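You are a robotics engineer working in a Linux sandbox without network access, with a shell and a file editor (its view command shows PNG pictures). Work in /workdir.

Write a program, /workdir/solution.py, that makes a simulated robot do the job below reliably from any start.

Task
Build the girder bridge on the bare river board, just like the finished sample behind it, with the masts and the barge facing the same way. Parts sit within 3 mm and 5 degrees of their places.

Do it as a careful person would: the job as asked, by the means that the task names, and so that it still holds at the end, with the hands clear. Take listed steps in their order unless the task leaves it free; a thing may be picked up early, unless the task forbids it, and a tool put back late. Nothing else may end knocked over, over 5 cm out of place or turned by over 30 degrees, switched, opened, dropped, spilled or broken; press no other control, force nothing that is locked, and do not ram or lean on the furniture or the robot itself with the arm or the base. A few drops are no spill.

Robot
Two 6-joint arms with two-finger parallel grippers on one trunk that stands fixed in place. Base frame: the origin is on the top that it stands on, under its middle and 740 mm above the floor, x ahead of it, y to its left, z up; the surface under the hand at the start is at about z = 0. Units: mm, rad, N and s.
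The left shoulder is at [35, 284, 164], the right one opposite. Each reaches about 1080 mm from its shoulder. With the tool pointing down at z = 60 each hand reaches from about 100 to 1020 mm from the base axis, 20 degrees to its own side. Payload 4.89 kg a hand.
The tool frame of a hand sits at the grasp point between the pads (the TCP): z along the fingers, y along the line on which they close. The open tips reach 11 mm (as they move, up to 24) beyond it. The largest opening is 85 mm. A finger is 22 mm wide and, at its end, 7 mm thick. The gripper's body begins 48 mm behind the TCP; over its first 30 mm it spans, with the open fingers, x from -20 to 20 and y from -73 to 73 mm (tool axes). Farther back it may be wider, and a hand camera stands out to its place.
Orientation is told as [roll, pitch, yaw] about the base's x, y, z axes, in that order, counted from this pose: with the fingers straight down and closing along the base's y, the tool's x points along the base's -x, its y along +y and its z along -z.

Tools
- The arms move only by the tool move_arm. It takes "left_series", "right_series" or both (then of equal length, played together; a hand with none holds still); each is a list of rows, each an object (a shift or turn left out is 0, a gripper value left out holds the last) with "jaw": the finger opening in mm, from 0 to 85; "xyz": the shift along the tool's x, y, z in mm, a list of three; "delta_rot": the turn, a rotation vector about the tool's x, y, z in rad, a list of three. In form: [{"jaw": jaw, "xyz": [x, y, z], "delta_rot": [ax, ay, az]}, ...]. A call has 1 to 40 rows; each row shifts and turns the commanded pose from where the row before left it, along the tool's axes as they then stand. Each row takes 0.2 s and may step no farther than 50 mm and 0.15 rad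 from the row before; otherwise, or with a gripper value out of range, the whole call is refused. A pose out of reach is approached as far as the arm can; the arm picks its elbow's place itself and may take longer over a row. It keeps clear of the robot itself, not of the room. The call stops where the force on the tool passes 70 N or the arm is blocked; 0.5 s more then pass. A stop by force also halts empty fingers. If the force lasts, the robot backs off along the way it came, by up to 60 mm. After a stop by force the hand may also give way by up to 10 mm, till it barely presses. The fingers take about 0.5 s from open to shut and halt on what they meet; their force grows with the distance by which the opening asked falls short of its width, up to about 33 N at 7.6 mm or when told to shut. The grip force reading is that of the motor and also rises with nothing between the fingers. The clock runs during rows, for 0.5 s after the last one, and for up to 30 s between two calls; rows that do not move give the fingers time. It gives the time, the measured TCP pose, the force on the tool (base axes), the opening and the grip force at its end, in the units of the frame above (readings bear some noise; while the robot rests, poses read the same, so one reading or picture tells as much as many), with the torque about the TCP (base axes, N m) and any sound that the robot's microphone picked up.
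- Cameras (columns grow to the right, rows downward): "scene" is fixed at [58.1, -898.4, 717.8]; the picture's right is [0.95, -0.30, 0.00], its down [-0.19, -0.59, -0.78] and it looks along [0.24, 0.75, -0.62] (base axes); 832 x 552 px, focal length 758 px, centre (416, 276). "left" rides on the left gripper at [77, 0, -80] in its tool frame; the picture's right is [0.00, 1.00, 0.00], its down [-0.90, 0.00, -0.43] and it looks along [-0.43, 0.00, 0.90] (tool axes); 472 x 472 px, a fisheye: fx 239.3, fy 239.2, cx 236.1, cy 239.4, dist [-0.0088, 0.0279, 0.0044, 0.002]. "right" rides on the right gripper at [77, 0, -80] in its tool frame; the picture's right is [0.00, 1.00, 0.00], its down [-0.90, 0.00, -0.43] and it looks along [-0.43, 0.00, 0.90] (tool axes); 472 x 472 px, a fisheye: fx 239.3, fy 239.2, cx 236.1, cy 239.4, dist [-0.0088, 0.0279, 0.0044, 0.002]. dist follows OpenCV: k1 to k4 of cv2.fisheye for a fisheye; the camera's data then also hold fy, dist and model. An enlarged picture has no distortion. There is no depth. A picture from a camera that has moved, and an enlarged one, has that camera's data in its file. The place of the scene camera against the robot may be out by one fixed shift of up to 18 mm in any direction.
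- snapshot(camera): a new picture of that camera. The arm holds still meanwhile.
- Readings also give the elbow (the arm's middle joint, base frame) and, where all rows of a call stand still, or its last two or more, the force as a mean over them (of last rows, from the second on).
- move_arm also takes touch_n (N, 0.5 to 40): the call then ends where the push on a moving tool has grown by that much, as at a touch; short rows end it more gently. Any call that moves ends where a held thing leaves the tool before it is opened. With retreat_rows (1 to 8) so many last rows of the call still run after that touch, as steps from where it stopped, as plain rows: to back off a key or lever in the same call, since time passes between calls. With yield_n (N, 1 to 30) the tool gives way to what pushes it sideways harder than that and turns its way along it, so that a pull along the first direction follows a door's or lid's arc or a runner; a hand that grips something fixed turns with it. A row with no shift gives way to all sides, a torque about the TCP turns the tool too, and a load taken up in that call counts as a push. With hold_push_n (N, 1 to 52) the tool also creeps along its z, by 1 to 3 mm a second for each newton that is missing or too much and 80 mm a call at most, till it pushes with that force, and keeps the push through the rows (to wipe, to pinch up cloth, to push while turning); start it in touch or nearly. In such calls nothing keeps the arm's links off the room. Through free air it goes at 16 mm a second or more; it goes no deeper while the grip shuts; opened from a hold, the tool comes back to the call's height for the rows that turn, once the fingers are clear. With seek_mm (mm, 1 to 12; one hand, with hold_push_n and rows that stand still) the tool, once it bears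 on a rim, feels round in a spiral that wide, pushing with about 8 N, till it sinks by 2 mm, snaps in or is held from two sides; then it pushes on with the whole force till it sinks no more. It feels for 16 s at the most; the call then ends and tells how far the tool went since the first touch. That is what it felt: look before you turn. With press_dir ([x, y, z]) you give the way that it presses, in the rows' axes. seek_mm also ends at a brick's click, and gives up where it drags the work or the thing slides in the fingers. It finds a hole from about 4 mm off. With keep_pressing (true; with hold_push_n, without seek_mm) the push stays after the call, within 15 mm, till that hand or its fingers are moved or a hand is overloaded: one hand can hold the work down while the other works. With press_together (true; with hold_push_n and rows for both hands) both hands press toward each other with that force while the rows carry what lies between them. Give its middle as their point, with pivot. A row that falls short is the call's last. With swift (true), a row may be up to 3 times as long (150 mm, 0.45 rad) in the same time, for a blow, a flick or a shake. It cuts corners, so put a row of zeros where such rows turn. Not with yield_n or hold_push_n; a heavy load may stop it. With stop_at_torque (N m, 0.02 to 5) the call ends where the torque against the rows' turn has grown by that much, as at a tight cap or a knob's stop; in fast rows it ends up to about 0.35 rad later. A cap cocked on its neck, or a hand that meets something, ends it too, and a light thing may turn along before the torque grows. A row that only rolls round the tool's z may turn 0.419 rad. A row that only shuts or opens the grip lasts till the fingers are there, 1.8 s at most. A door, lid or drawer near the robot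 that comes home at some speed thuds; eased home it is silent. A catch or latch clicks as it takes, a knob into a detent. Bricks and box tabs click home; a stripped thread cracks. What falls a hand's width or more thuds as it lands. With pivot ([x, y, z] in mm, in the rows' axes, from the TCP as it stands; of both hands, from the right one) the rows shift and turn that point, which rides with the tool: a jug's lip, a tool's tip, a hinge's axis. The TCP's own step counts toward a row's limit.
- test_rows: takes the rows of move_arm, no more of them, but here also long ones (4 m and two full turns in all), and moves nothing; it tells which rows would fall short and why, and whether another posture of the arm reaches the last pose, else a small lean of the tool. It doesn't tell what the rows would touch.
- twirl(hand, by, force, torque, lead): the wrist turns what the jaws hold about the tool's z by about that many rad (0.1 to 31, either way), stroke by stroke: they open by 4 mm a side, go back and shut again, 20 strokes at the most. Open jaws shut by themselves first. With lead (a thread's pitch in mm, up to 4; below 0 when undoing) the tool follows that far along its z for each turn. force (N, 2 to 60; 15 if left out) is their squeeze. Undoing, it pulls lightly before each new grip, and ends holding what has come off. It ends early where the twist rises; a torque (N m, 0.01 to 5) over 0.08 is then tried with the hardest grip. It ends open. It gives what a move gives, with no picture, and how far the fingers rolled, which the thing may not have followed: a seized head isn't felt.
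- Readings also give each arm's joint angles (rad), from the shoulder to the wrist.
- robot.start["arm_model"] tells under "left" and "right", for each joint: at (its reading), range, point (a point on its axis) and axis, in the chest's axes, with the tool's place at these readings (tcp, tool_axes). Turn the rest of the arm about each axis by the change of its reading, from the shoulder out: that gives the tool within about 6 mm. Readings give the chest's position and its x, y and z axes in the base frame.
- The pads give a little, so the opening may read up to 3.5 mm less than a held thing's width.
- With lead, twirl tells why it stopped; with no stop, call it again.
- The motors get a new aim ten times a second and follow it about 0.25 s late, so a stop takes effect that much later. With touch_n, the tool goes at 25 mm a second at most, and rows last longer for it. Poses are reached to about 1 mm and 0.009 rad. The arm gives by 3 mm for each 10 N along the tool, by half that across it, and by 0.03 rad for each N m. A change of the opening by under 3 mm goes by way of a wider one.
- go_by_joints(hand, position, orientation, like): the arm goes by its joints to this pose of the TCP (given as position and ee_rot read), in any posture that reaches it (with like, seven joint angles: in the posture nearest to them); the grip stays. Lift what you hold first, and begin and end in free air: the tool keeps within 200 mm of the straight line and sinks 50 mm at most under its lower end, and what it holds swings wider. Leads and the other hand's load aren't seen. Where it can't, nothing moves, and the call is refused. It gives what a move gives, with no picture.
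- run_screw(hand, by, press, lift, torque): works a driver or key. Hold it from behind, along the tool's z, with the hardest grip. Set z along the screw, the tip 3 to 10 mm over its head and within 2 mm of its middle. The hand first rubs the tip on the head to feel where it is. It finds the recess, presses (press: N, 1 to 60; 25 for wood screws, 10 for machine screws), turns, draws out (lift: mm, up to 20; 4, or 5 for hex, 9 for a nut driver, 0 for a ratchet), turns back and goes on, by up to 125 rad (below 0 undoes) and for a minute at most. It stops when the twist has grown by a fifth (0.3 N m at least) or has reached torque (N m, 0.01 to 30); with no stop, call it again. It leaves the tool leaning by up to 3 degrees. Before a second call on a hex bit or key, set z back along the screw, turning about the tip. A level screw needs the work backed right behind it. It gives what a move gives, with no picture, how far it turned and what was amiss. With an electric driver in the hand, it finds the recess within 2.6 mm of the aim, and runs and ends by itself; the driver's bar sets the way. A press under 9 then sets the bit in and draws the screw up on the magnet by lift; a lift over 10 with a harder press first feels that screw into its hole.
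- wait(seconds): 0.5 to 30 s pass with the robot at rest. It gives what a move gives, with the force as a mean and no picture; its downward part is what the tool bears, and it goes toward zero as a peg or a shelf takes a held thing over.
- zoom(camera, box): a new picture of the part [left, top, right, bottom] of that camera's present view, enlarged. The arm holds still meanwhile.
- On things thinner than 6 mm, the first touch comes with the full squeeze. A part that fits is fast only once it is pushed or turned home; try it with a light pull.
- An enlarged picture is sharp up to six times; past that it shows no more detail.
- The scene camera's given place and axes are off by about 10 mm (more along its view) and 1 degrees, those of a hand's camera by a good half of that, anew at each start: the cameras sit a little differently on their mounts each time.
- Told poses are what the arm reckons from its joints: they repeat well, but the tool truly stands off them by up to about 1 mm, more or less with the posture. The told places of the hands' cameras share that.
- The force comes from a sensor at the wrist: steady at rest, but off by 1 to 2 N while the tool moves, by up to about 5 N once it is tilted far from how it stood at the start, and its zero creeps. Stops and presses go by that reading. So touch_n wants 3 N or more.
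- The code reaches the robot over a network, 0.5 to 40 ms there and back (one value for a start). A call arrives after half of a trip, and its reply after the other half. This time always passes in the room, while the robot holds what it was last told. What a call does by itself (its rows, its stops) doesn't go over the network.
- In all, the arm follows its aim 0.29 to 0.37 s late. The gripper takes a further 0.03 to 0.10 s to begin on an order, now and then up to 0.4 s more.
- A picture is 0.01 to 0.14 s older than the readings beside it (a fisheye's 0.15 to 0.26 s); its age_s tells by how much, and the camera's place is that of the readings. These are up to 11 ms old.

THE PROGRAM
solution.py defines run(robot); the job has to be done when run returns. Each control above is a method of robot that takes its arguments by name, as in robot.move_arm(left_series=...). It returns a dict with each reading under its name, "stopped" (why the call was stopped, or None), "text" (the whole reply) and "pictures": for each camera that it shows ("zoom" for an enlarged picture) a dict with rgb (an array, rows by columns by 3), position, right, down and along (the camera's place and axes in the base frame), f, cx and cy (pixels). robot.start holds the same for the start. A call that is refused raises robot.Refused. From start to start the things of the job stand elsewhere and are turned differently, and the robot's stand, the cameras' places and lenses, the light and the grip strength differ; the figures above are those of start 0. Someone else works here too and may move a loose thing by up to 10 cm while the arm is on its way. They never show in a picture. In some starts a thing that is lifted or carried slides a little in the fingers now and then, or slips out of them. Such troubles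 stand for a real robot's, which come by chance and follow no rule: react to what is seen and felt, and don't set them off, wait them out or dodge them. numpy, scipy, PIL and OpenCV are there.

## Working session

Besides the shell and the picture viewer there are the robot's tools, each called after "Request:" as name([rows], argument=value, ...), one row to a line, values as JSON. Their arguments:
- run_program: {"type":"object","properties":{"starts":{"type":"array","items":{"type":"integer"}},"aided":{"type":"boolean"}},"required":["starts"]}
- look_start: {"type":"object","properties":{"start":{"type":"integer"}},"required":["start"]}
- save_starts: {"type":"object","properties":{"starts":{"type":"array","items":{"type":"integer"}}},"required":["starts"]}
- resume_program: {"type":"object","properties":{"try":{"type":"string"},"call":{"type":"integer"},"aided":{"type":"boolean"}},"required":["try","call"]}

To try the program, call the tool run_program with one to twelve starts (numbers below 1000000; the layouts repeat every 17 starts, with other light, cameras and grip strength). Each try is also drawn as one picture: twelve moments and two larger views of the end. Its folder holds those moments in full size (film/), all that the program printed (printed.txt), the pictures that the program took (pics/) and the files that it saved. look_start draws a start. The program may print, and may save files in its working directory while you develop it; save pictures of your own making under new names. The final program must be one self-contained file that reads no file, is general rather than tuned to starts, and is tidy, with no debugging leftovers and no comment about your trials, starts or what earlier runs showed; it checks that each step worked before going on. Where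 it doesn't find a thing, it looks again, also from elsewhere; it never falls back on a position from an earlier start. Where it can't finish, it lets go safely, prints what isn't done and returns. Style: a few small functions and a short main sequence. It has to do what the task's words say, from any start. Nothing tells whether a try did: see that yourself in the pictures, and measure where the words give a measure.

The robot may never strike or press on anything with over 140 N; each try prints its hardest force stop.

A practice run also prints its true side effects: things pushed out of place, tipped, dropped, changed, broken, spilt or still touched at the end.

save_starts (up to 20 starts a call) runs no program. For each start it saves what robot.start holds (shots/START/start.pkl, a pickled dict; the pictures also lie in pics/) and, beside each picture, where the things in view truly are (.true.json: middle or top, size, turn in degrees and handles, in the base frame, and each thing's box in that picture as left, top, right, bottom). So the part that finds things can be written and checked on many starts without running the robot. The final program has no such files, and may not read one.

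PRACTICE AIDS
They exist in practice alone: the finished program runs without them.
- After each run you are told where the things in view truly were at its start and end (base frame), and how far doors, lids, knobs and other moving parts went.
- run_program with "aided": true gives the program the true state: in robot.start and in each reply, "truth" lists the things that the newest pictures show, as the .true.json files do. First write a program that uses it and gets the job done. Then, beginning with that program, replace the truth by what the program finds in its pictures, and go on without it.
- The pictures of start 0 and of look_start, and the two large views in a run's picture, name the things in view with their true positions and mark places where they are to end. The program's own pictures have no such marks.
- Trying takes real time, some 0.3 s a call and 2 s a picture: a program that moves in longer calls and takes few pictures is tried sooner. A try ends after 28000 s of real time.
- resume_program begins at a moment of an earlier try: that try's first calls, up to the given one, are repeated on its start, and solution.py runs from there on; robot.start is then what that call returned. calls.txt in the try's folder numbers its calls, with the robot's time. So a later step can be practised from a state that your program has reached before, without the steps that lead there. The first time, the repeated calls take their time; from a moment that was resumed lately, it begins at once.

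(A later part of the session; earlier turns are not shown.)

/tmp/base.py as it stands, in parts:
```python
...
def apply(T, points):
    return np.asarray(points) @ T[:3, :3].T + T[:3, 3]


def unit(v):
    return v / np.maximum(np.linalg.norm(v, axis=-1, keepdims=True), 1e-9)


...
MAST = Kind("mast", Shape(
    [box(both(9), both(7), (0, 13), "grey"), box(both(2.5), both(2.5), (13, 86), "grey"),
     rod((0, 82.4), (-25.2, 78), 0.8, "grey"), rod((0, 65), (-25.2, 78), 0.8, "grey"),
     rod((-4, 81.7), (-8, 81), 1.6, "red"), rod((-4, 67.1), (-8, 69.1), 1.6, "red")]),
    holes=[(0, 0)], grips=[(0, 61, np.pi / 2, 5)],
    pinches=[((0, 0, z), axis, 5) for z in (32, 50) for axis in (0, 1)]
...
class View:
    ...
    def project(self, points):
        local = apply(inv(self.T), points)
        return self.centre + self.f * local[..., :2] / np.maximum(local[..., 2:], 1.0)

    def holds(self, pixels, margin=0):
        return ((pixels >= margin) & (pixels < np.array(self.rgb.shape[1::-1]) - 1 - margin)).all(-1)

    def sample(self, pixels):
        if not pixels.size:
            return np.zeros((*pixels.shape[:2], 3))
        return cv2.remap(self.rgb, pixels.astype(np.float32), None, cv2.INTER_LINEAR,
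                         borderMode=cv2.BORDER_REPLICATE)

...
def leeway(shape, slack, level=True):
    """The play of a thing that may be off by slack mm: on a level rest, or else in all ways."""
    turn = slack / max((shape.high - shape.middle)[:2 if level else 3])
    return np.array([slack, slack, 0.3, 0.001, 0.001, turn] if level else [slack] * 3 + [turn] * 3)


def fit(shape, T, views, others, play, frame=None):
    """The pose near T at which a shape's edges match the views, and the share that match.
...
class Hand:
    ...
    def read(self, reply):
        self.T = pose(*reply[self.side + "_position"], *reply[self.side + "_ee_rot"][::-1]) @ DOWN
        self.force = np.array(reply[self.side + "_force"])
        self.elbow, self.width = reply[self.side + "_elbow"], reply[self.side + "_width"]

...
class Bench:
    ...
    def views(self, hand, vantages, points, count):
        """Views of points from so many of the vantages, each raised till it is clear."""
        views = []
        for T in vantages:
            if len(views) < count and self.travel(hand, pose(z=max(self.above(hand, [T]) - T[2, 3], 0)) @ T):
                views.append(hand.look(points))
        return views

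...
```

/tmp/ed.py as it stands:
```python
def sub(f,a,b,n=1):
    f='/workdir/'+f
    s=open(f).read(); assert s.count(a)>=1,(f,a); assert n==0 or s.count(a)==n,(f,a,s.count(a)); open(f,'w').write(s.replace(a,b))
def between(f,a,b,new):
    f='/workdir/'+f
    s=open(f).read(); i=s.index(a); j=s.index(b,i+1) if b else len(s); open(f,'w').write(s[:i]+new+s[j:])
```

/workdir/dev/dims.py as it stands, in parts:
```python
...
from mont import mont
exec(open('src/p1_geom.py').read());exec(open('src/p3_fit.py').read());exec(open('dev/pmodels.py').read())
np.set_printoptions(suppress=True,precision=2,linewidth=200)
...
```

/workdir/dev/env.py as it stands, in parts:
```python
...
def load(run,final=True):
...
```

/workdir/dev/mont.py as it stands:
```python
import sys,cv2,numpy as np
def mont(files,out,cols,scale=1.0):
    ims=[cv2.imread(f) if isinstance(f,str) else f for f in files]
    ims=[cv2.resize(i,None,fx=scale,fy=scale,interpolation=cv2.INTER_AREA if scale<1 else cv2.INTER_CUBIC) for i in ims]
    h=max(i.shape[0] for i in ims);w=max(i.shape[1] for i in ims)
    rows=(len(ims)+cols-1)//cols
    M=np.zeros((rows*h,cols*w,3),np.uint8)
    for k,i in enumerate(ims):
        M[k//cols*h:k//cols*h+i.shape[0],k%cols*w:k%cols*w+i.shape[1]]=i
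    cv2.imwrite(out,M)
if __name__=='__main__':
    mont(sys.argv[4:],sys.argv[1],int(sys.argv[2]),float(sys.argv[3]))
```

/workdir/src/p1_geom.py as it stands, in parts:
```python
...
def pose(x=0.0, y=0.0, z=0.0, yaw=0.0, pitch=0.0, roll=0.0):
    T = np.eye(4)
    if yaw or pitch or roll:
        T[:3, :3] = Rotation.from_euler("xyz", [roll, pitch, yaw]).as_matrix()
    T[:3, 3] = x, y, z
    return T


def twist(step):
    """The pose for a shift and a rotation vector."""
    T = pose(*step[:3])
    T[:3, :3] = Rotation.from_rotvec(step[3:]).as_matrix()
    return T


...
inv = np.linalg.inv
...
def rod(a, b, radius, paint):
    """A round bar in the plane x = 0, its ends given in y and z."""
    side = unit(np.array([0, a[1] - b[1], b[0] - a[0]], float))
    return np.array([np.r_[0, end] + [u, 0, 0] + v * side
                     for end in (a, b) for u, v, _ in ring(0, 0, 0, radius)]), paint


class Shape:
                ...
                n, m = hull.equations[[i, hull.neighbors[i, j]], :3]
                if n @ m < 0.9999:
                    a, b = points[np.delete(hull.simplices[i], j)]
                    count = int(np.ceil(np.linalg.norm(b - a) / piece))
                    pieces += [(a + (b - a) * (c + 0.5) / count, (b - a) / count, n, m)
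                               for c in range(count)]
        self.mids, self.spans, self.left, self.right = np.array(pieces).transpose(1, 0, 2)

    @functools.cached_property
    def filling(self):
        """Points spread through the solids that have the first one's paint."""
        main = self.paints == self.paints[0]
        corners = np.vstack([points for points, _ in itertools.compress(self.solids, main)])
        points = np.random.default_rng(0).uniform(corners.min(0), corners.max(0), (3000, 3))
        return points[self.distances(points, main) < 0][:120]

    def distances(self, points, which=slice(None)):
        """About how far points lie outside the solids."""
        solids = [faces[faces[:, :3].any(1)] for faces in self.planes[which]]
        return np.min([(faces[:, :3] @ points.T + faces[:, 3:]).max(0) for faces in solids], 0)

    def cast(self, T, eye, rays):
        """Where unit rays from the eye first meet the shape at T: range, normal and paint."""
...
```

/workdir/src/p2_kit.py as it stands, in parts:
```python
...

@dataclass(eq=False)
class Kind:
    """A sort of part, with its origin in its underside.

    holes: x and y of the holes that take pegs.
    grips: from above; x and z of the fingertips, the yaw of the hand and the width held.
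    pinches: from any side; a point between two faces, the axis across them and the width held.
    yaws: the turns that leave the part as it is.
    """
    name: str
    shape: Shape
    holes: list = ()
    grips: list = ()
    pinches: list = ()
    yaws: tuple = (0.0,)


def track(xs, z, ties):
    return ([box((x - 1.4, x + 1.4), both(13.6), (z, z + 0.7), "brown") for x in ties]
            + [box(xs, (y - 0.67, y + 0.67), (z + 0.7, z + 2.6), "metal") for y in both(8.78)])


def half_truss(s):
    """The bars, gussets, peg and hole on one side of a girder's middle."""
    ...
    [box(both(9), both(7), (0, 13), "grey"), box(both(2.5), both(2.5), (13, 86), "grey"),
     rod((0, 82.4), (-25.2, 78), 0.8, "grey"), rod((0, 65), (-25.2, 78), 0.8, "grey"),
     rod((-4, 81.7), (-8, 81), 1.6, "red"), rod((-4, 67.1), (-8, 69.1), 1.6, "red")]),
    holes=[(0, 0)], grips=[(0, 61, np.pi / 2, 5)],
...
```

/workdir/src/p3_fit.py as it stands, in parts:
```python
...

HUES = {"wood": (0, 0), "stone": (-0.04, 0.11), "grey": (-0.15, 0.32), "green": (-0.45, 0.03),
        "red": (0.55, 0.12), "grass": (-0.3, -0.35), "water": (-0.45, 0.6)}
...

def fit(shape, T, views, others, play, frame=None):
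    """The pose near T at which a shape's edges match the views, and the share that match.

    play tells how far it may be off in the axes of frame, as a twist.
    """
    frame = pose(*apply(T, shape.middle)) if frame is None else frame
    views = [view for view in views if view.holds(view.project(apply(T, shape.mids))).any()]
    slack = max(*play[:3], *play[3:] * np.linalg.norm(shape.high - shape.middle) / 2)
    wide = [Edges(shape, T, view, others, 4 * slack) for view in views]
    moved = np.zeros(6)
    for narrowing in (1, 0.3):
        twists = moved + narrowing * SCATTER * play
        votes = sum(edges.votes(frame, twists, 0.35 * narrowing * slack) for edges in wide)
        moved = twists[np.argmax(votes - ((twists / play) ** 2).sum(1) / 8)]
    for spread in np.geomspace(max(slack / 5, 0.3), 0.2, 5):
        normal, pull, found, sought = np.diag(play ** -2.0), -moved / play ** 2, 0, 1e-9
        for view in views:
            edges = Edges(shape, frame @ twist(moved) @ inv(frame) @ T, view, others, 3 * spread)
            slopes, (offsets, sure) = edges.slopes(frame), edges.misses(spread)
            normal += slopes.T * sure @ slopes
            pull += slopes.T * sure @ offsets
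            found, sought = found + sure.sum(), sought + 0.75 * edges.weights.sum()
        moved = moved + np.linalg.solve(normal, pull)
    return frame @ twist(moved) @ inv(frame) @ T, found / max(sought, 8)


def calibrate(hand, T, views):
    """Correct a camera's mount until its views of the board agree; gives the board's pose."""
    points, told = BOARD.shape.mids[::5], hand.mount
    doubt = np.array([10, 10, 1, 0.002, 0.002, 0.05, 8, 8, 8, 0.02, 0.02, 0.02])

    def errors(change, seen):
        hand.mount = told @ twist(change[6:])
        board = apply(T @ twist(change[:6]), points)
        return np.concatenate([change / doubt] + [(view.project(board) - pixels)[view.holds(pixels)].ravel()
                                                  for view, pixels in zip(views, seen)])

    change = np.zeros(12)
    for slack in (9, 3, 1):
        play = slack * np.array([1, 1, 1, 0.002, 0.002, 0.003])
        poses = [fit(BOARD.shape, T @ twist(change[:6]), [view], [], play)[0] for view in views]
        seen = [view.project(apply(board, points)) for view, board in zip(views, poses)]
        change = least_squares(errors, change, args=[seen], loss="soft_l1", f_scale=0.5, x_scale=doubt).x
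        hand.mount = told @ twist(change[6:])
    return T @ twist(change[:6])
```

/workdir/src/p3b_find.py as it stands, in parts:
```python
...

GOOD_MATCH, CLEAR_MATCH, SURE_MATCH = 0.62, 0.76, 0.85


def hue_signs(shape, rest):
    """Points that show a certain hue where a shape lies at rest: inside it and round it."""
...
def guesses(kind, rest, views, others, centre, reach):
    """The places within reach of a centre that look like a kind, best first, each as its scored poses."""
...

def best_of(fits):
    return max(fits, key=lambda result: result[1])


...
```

```bash
cd /workdir; grep -H "FORCED" runs/01[67]*/log.txt | cut -c6-130; grep -H "locate mast" runs/01*/log.txt | cut -c1-330
```

```text
017_start44/log.txt:[c177 v50 570s] FORCED TIP pier (184.1,-204.7,99.8,-154.4 up [0.21 0.93 0.3 ])
017_start45/log.txt:[c813 v212 2071s] FORCED DROP barge (316.6,131.7,35.0,100.0)
017_start46/log.txt:[c318 v83 869s] FORCED DROP barge (323.4,67.1,33.4,69.5)
017_start46/log.txt:[c804 v201 2017s] FORCED DROP deck (410.9,63.4,74.8,88.7)
017_start47/log.txt:[c334 v89 910s] FORCED DROP abutment (338.5,-260.2,60.7,-89.7)
017_start48/log.txt:[c296 v81 847s] FORCED DROP barge (182.5,63.2,40.8,90.1)
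017_start48/log.txt:[c574 v142 1599s] FORCED DROP barge (235.7,21.5,85.3,113.6)
017_start48/log.txt:[c702 v170 1901s] FORCED DROP barge (193.8,65.6,38.9,86.1)
017_start48/log.txt:[c1047 v250 2770s] FORCED DROP deck (258.0,105.4,82.2,-67.5)
017_start49/log.txt:[c181 v51 595s] FORCED TIP barge (516.3,-393.2,47.1,179.1 up [ 0.18 -0.93  0.33])
017_start49/log.txt:[c250 v68 761s] FORCED TIP pier (513.6,-226.6,57.2,68.9 up [0.5  0.74 0.45])
017_start49/log.txt:[c371 v93 1043s] FORCED TIP girder (289.1,282.8,86.1,-93.6 up [-0.27 -0.9   0.35])
017_start49/log.txt:[c562 v135 1652s] FORCED TIP abutment (217.3,407.0,97.0,-87.1 up [-0.86 -0.17  0.49])
017_start51/log.txt:[c302 v81 715s] FORCED DROP barge (231.1,13.2,42.6,90.2)
017_start52/log.txt:[c302 v83 886s] FORCED DROP barge (328.9,58.0,34.1,109.5)
017_start52/log.txt:[c469 v125 1259s] FORCED DROP deck (420.0,-94.3,30.1,89.3)
017_start52/log.txt:[c702 v183 1829s] FORCED DROP girder (359.9,76.5,98.9,90.1)
017_start52/log.txt:[c789 v204 2043s] FORCED DROP girder (297.0,84.6,137.2,-90.6)
017_start52/log.txt:[c1055 v274 2747s] FORCED DROP mast (393.2,-131.1,96.7,-92.6)
017_start53/log.txt:[c261 v72 767s] FORCED DROP abutment (421.4,124.3,52.1,125.1)
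017_start53/log.txt:[c379 v102 1040s] FORCED DROP barge (363.2,54.1,40.8,131.9)
017_start53/log.txt:[c601 v162 1562s] FORCED DROP deck (357.8,-79.9,91.3,94.5)
017_start53/log.txt:[c820 v217 2022s] FORCED DROP deck (335.1,74.8,85.3,90.1)
017_start53/log.txt:[c1227 v312 3133s] FORCED DROP girder (281.5,-103.3,82.2,-90.8)
017_start54/log.txt:[c312 v83 835s] FORCED DROP barge (347.2,36.9,86.3,119.1)
017_start54/log.txt:[c419 v109 1049s] FORCED DROP barge (249.6,-22.5,35.2,105.1)
017_start54/log.txt:[c535 v138 1291s] FORCED DROP deck (378.6,-97.3,89.5,93.0)
017_start54/log.txt:[c612 v158 1460s] FORCED DROP deck (385.1,3.3,80.2,90.7)
017_start54/log.txt:[c722 v184 1725s] FORCED DROP deck (412.5,-92.2,61.5,-89.6)
017_start55/log.txt:[c179 v50 566s] FORCED TIP abutment (144.4,-254.8,42.3,7.5 up [-0.33 -0.83  0.46])
017_start55/log.txt:[c325 v85 1068s] FORCED TIP barge (185.9,-493.3,84.0,163.4 up [ 0.42 -0.86  0.29])
017_start55/log.txt:[c391 v101 1241s] FORCED TIP pier (504.5,-392.4,96.9,60.4 up [ 0.81 -0.45  0.37])
017_start55/log.txt:[c516 v126 1531s] FORCED TIP brace (425.9,276.5,60.6,74.2 up [-0.49  0.78  0.38])
runs/016_start5/log.txt:[c1201 v323 2688s]   locate mast (616.5,43.6,65.3,-172.6 up [ 0.29 -0.62 -0.73]) 0.52 [0.57 0.53 0.52 0.51 0.5  0.49 0.48 0.48] [0.42 0.38 0.48 0.52 0.39 0.43 0.43 0.51]
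runs/016_start5/log.txt:[c1213 v327 2718s]   locate mast (795.7,308.0,21.9,-6.5 up [0.97 0.23 0.12]) 0.27 [0.77 0.74 0.72 0.71 0.71 0.71 0.7  0.7 ] [0.11 0.18 0.15 0.14 0.24 0.2  0.15 0.27]
runs/016_start5/log.txt:[c1232 v333 2761s]   locate mast (346.6,56.2,166.1,171.3 up [-0.04  0.11 -0.99]) 0.37 [0.58 0.56 0.55 0.55 0.46 0.43 0.42 0.42] [0.26 0.34 0.22 0.22 0.3  0.34 0.17 0.35]
runs/016_start5/log.txt:[c1250 v339 2803s]   locate mast (350.6,-153.5,164.6,2.7 up [ 0.3   0.13 -0.95]) 0.4 [0.52 0.5  0.5  0.49 0.44 0.42 0.42 0.41] [0.31 0.34 0.34 0.36 0.32 0.29 0.3  0.3 ]
runs/016_start5/log.txt:[c1265 v344 2843s]   locate mast (793.6,1.9,65.9,-167.5 up [-0.91  0.21  0.36]) 0.34 [0.7  0.7  0.69 0.69 0.59 0.57 0.57 0.56] [0.24 0.26 0.27 0.27 0.28 0.2  0.23 0.32]
runs/017_start45/log.txt:[c1422 v344 3276s]   locate mast (413.8,130.2,113.8,-0.9 up [ 0.1   0.02 -1.  ]) 0.37 (410.2,90.7,0.3,149.8) 0.89 (338.8,-22.0,162.5,-178.8 up [ 0.05  0.13 -0.99]) 0.40 (344.6,-23.6,161.3,177.7 up [-0.04  0.02 -1.  ]) 0.45 (338.7,-21.0,136.6,-149.5 up [0.05 0.99 0.11]) 0.37
runs/017_start50/log.txt:[c999 v242 2390s]   locate mast (369.8,-237.9,122.9,-178.7 up [-0.06  0.01 -1.  ]) 0.40 (411.0,-236.3,0.1,60.6) 0.80 (378.6,-89.9,40.5,-98.9 up [-0.03  0.96  0.27]) 0.48 (304.7,-2.3,64.7,5.8 up [0.01 0.99 0.1 ]) 0.47 (291.2,-90.3,57.1,-174.0 up [ 0.98 -0.14 -0.16]) 0.46
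runs/017_start52/log.txt:[c1104 v288 2924s]   locate mast (392.9,-130.3,96.0,0.3 up [ 0.05 -0.01  1.  ]) 0.38 (406.2,-116.1,-0.7,-94.2) 0.82 (406.2,-116.1,-0.7,-94.1) 0.82 (406.2,-116.1,-0.7,-93.9) 0.82 (413.0,-117.2,5.5,44.0 up [ 0.04  1.   -0.05]) 0.69
```

```bash
cd /workdir; for r in runs/017*; do echo "$r $(head -1 $r/log.txt | cut -c1-100) | $(grep -c 'placed' $r/log.txt) placed | $(tail -1 $r/printed.txt | cut -c1-100) | $(tail -1 $r/log.txt | cut -c1-30)"; done; ls -la runs/017_start52/pics | head -5; du -sh runs
```

```text
runs/017_start44 [c0 v0 0s] MODE tip ['barge', 'girder', 'abutment', 'girder', 'pier'] | 0 placed | Not in place: pier, abutment, abutment, barge, deck, deck, girder, girder, girder, girder, brace, br | [c552 v136 1239s] TROUBLE the 
runs/017_start45 [c0 v0 0s] MODE drop ['girder', 'barge', 'mast', 'girder', 'pier'] | 3 placed | dev time limit | [c1422 v344 3277s] pick mast l
runs/017_start46 [c0 v0 0s] MODE drop ['deck', 'mast', 'brace', 'mast', 'girder'] | 5 placed | dev time limit | [c1436 v335 3303s]   down [ 0.
runs/017_start47 [c0 v0 0s] MODE drop ['pier', 'abutment', 'barge', 'girder', 'mast'] | 1 placed | Not in place: abutment, abutment, barge, deck, deck, girder, girder, girder, girder, brace, brace, m | [c844 v181 2115s]   >> test le
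runs/017_start48 [c0 v0 0s] MODE drop ['girder', 'pier', 'deck', 'mast', 'girder'] | 5 placed | dev time limit | [c1241 v298 3297s]   remeasure
runs/017_start49 [c0 v0 0s] MODE tip ['girder', 'abutment', 'girder', 'pier', 'barge'] | 0 placed | Not in place: pier, abutment, abutment, barge, deck, deck, girder, girder, girder, girder, brace, br | [c762 v183 2170s] checkpoint
runs/017_start50 [c0 v0 0s] MODE drop ['brace', 'girder', 'mast', 'barge', 'girder'] | 5 placed | dev time limit | [c1460 v338 3295s] pick mast r
runs/017_start51 [c0 v0 0s] MODE drop ['mast', 'brace', 'girder', 'girder', 'abutment'] | 3 placed | Not in place: barge, deck, deck, girder, girder, girder, girder, brace, brace, mast, mast. | [c653 v171 1478s] TROUBLE the 
runs/017_start52 [c0 v0 0s] MODE drop ['barge', 'girder', 'mast', 'deck', 'girder'] | 13 placed | The bridge is built. | [c1210 v316 3180s]   check mas
runs/017_start53 [c0 v0 0s] MODE drop ['barge', 'girder', 'abutment', 'brace', 'girder'] | 6 placed | dev time limit | [c1280 v326 3256s]   locate gi
runs/017_start54 [c0 v0 0s] MODE drop ['deck', 'girder', 'mast', 'brace', 'barge'] | 5 placed | dev time limit | [c1412 v334 3297s]   remeasure
runs/017_start55 [c0 v0 0s] MODE tip ['mast', 'brace', 'pier', 'barge', 'abutment'] | 0 placed | Not in place: pier, abutment, abutment, barge, deck, deck, girder, girder, girder, girder, brace, br | [c624 v150 1769s] checkpoint
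total 86280
drwxr-xr-x 2 agent agent  20480 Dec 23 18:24 .
drwxr-xr-x 4 agent agent   4096 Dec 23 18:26 ..
-rw-r--r-- 1 agent agent    267 Jan  1  1970 000_left.json
-rw-r--r-- 1 agent agent 290761 Jan  1  1970 000_left.png
2.2G	runs
```

```bash
cd /workdir; export OMP_NUM_THREADS=1 OPENBLAS_NUM_THREADS=1; cat > /tmp/m.py <<'EOF'
exec(open('/workdir/dev/env.py').read())
ims=[]
cands=[]
for run in ['017_start52','013_start0','013_start1','016_start0']:
    V,hands=load(run)
    for i,v in enumerate(V):
        for n,T in v.log['known']:
            if n=='mast':
                c=apply(T,(0,-12,74)); d=c-v.T[:3,3]
                side=abs(unit(d)@T[:3,0]); sc=v.f/np.linalg.norm(d)
                px=v.project(c)
                if 60<px[0]<2*v.centre[0]-60 and 60<px[1]<2*v.centre[1]-60: cands.append((side*sc*side,run,i,v,T))
cands.sort(key=lambda c:-c[0])
for s,run,i,v,T in cands[:6]:
    # rectify onto plane x=0
    ys,zs=np.meshgrid(np.arange(-35,10,.1),np.arange(95,55,-.1))
    P=apply(T,np.stack([0*ys,ys,zs],-1)); im=v.sample(v.project(P))[...,::-1].astype(np.uint8).copy()
    for y in range(-30,10,10): cv2.line(im,(int((y+35)*10),0),(int((y+35)*10),8),(255,0,255),1)
    for a,b in (((0,82.4),(-25.2,78)),((0,65),(-25.2,78))):
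        for p in (a,b): cv2.circle(im,(int((p[0]+35)*10),int((95-p[1])*10)),3,(255,0,255),-1)
    cv2.putText(im,f'{run} {i} {s:.1f}',(5,390),0,.5,(0,0,255),1); ims.append(im)
mont(ims,'/tmp/v.png',3)
EOF
python /tmp/m.py
```

```text
Traceback (most recent call last):
  File "/tmp/m.py", line 7, in <module>
    for n,T in v.log['known']:
               ~~~~~^^^^^^^^^
KeyError: 'known'
```

View /tmp/v.png

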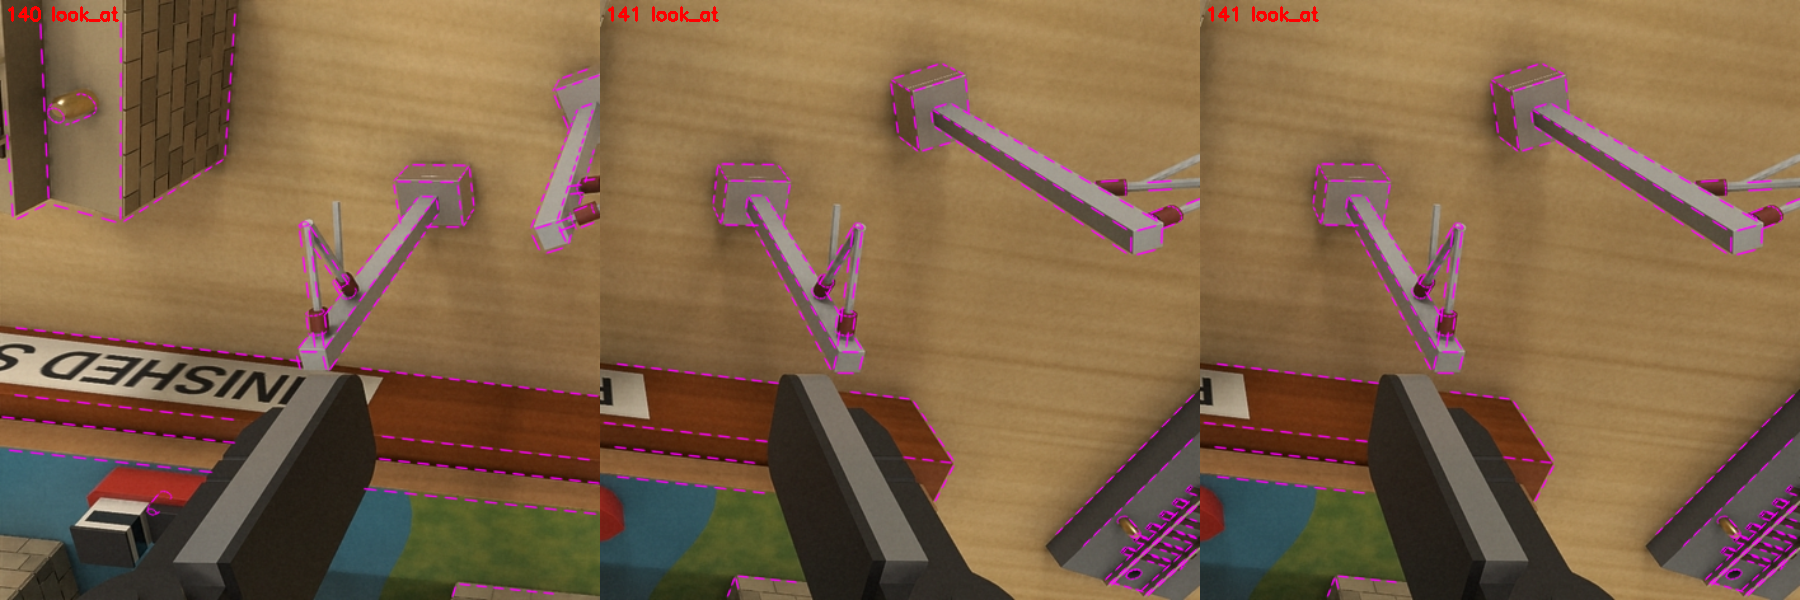

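```bash
cd /workdir; export OMP_NUM_THREADS=1 OPENBLAS_NUM_THREADS=1; sed -i "s/\['017_start52','013_start0','013_start1','016_start0'\]/['017_start52','017_start50','017_start45','017_start46','017_start54']/" /tmp/m.py; python /tmp/m.py
```

```text
(no output)
```

View /tmp/v.png

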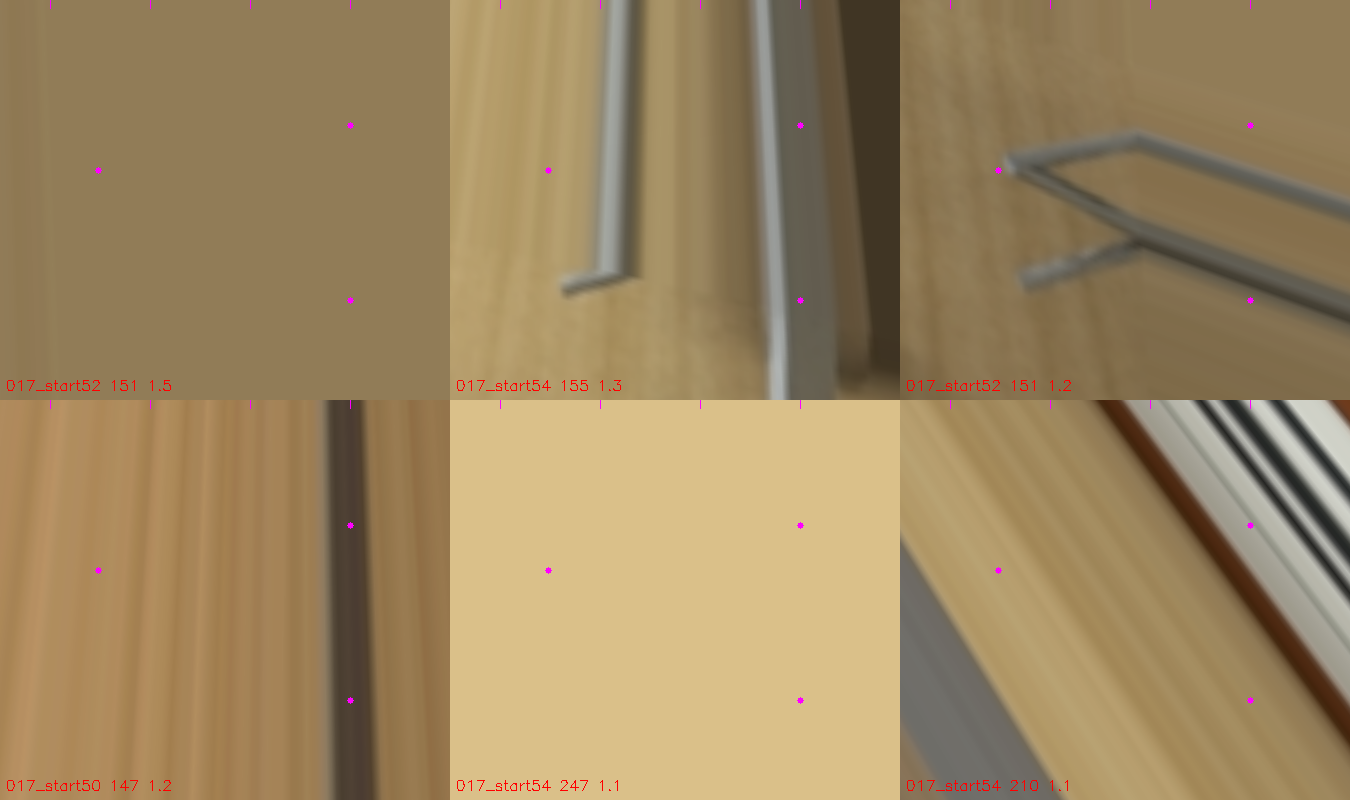

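```bash
cd /workdir; export OMP_NUM_THREADS=1 OPENBLAS_NUM_THREADS=1; python - <<'EOF'
s=open('/tmp/m.py').read()
s=s.replace("if 60<px[0]<2*v.centre[0]-60 and 60<px[1]<2*v.centre[1]-60:","if side*side*sc>.5 and v.holds(v.project(apply(T,[(0,-30,60),(0,5,90),(0,-30,90),(0,5,50)]))).all():")
s=s.replace("for s,run,i,v,T in cands[:6]:","for s,run,i,v,T in cands[:9]:\n    T=fit(MAST.shape,T,[v],[],leeway(MAST.shape,1.5))[0]")
open('/tmp/m.py','w').write(s)
EOF
python /tmp/m.py
```

```text
(no output)
```

View /tmp/v.png

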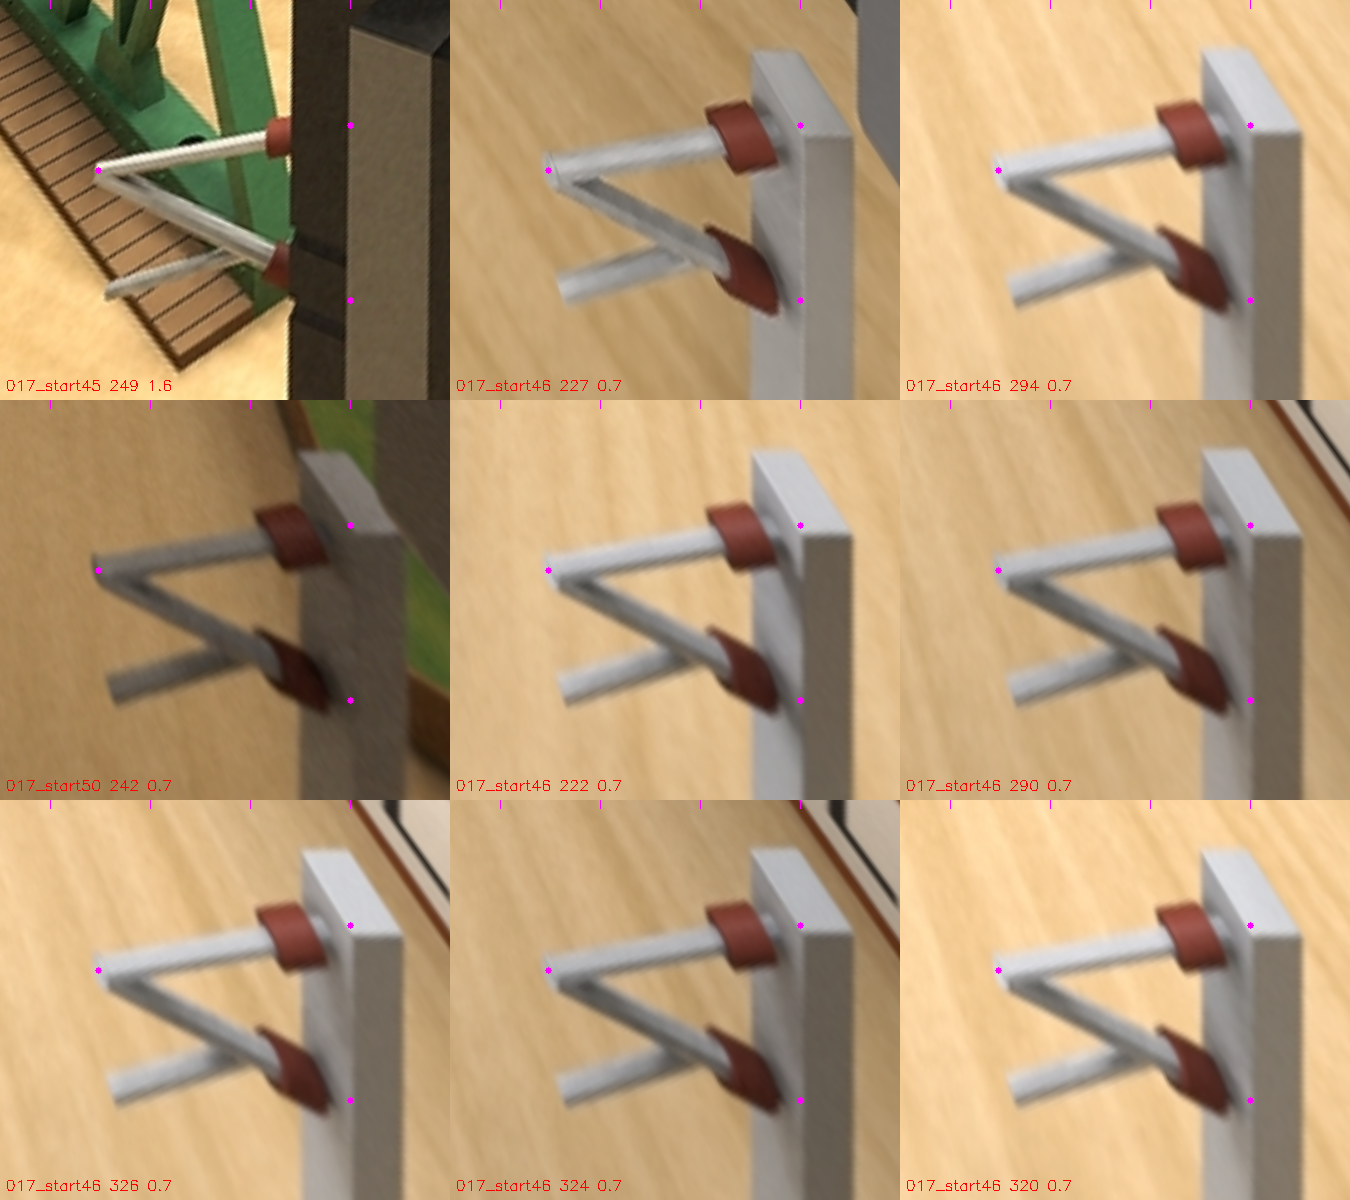

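```bash
cd /workdir; cp -r src /tmp/src017; cat > /tmp/e1.py <<'EOF'
exec(open('/tmp/ed.py').read())
# ---- shapes
sub('src/p1_geom.py','''    def distances(self, points, which=slice(None)):''','''    @functools.cached_property
    def core(self):
        """Points in and on the parts of the shape that bear weight."""
        firm = np.isin(self.paints, (self.paints[0], "metal", "grey"))
        return np.vstack([self.filling, *(points for points, _ in itertools.compress(self.solids, firm))])

    def distances(self, points, which=slice(None)):''')
s=open('/workdir/src/p1_geom.py').read().rstrip('\n')+'''


def gaps(points, bodies):
    """About how far points lie from the table and from several (shape, pose) pairs."""
    return np.min([points[:, 2], *(shape.distances(apply(inv(T), points)) for shape, T in bodies)], 0)
'''
open('/workdir/src/p1_geom.py','w').write(s)
sub('src/p2_kit.py','''     rod((0, 82.4), (-25.2, 78), 0.8, "grey"), rod((0, 65), (-25.2, 78), 0.8, "grey"),
''','''     rod((0, 82.4), (-25.2, 78), 0.8, "wire"), rod((0, 65), (-25.2, 78), 0.8, "wire"),
     rod((-10.5, 70.2), (-23.9, 66), 0.65, "wire"),
''')
# ---- fits
between('src/p3_fit.py','def fit(shape, T, views','    frame = pose(*apply','''@dataclass
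class Fit:
    """A pose of a shape; match is the share of the edges sought that the views show there."""
    T: np.ndarray
    match: float
    sought: float

    @property
    def evidence(self):
        """Weighs poses against each other, so that one gains nothing by hiding its edges."""
        return (self.match - CHANCE_MATCH) * self.sought


def best_of(fits):
    return max(fits, key=lambda found: found.evidence)


def fit(shape, T, views, others, play, frame=None):
    """The pose near T at which a shape's edges match the views.

    play tells how far it may be off in the axes of frame, as a twist.
    """
''')
sub('src/p3_fit.py','return frame @ twist(moved) @ inv(frame) @ T, found / max(sought, 8)','return Fit(frame @ twist(moved) @ inv(frame) @ T, found / max(sought, 8), sought)')
sub('src/p3_fit.py','[view], [], play)[0] for','[view], [], play).T for')
sub('src/p3_fit.py','''HUES = {"wood"''','''CHANCE_MATCH, GOOD_MATCH, CLEAR_MATCH, SURE_MATCH = 0.55, 0.62, 0.76, 0.85
HUES = {"wood"''')
sub('src/p3b_find.py','''GOOD_MATCH, CLEAR_MATCH, SURE_MATCH = 0.62, 0.76, 0.85


''','')
between('src/p3b_find.py','def best_of(fits)',None,'''def weighed(shape, found, others):
    """A fit, marked down where the shape would be sunk into something or hang in the air."""
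    room = gaps(apply(found.T, shape.core), others)
    doubt = np.interp(room.min(), (-7, -2.5, 6, 12), (0.25, 0, 0, 0.15)) + np.mean(room[:len(shape.filling)] < -1) / 2
    return replace(found, match=found.match - doubt)


def turned_right(kind, T, views, others, level=True):
    """Of a pose and the turns in which the part looks much the same, the one that fits best."""
    shape = kind.shape
    yaws = np.arange(0, 2 * np.pi / len(kind.yaws), np.pi / 6 if kind is MAST else np.pi)
    flips = [pose(), pose(z=shape.filling[:, 2].max(), roll=np.pi)][:1 if level else 2]
    fits = [fit(shape, T @ flip @ pose(yaw=yaw), views, others, leeway(shape, 2, level))
            for flip in flips for yaw in yaws]
    return best_of(weighed(shape, found, others) for found in fits)


def find(kind, views, others, centre, reach):
    """The pose of the thing within reach of a centre that is most like a kind, or None."""
    best, best_worth = None, 0
    for poses in itertools.islice(guesses(kind, pose(), views, others, centre, reach), 5):
        for score, T in poses:
            if score + SURE_MATCH > best_worth:
                found = fit(kind.shape, T, views, others, leeway(kind.shape, 4))
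                if score + found.match > best_worth:
                    best, best_worth = found, score + found.match
    best = best and turned_right(kind, best.T, views, others)
    return best.T if best and best.match > GOOD_MATCH else None
''')
EOF
python /tmp/e1.py; grep -n "fit(\|best_of\|turned_right\|locate(" src/p[3-9]*.py | grep -v "^src/p3_fit\|^src/p3b"
```

```text
src/p3c_fallen.py:71:    fits = [fit(shape, T, views, others, leeway(shape, 2.5, level=False)) for T in poses[scores > scores[0] - 0.15]]
src/p3c_fallen.py:76:def locate(part, views, others, centre, reach):
src/p3c_fallen.py:79:    fits = [turned_right(part.kind, T, views, others, level=False) for T in options if T is not None]
src/p6_survey.py:45:        board.T, match = best_of(fit(BOARD.shape, board.T @ pose(yaw=yaw), views, [], leeway(BOARD.shape, 1))
src/p6_survey.py:67:            matches = [fit(shape, shown @ pose(yaw=yaw), views, bench.bodies(), leeway(shape, 1))[1]
src/p6_survey.py:78:    T, match = fit(part.kind.shape, part.T, views, bench.bodies(part), play)
src/p6_survey.py:90:    T, match = fit(bridge.shape, start, views, others, leeway(bridge.shape, 3))
src/p6_survey.py:93:        options = [fit(bridge.shape, start, views, others, leeway(bridge.shape, slack))[0] for slack in (3, 7, 14)]
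src/p6_survey.py:95:        T, match = best_of(fit(bridge.shape, T, views, others, leeway(bridge.shape, 2))
src/p6_survey.py:110:            T, match = fit(shape, part.T, showing, others, leeway(shape, 1.5))
src/p6_survey.py:155:            T, match = best_of([(T, match), locate(part, views, bench.bodies(), aim, 170)])
src/p8_job.py:44:    T, match = turned_right(part.kind, part.T, views, bench.bodies(part), level=standing(part))
src/p8_job.py:70:        rough = [fit(shape, start, [view], others, play, view.tool)[0] for start in starts]
src/p8_job.py:71:        option, its_match = best_of(fit(shape, start, [view], others, play / 3, view.tool) for start in rough)
src/p8_job.py:160:                T, match = fit(part.kind.shape, part.T, [view], others, np.repeat([0.7, 0.01], 3))
```

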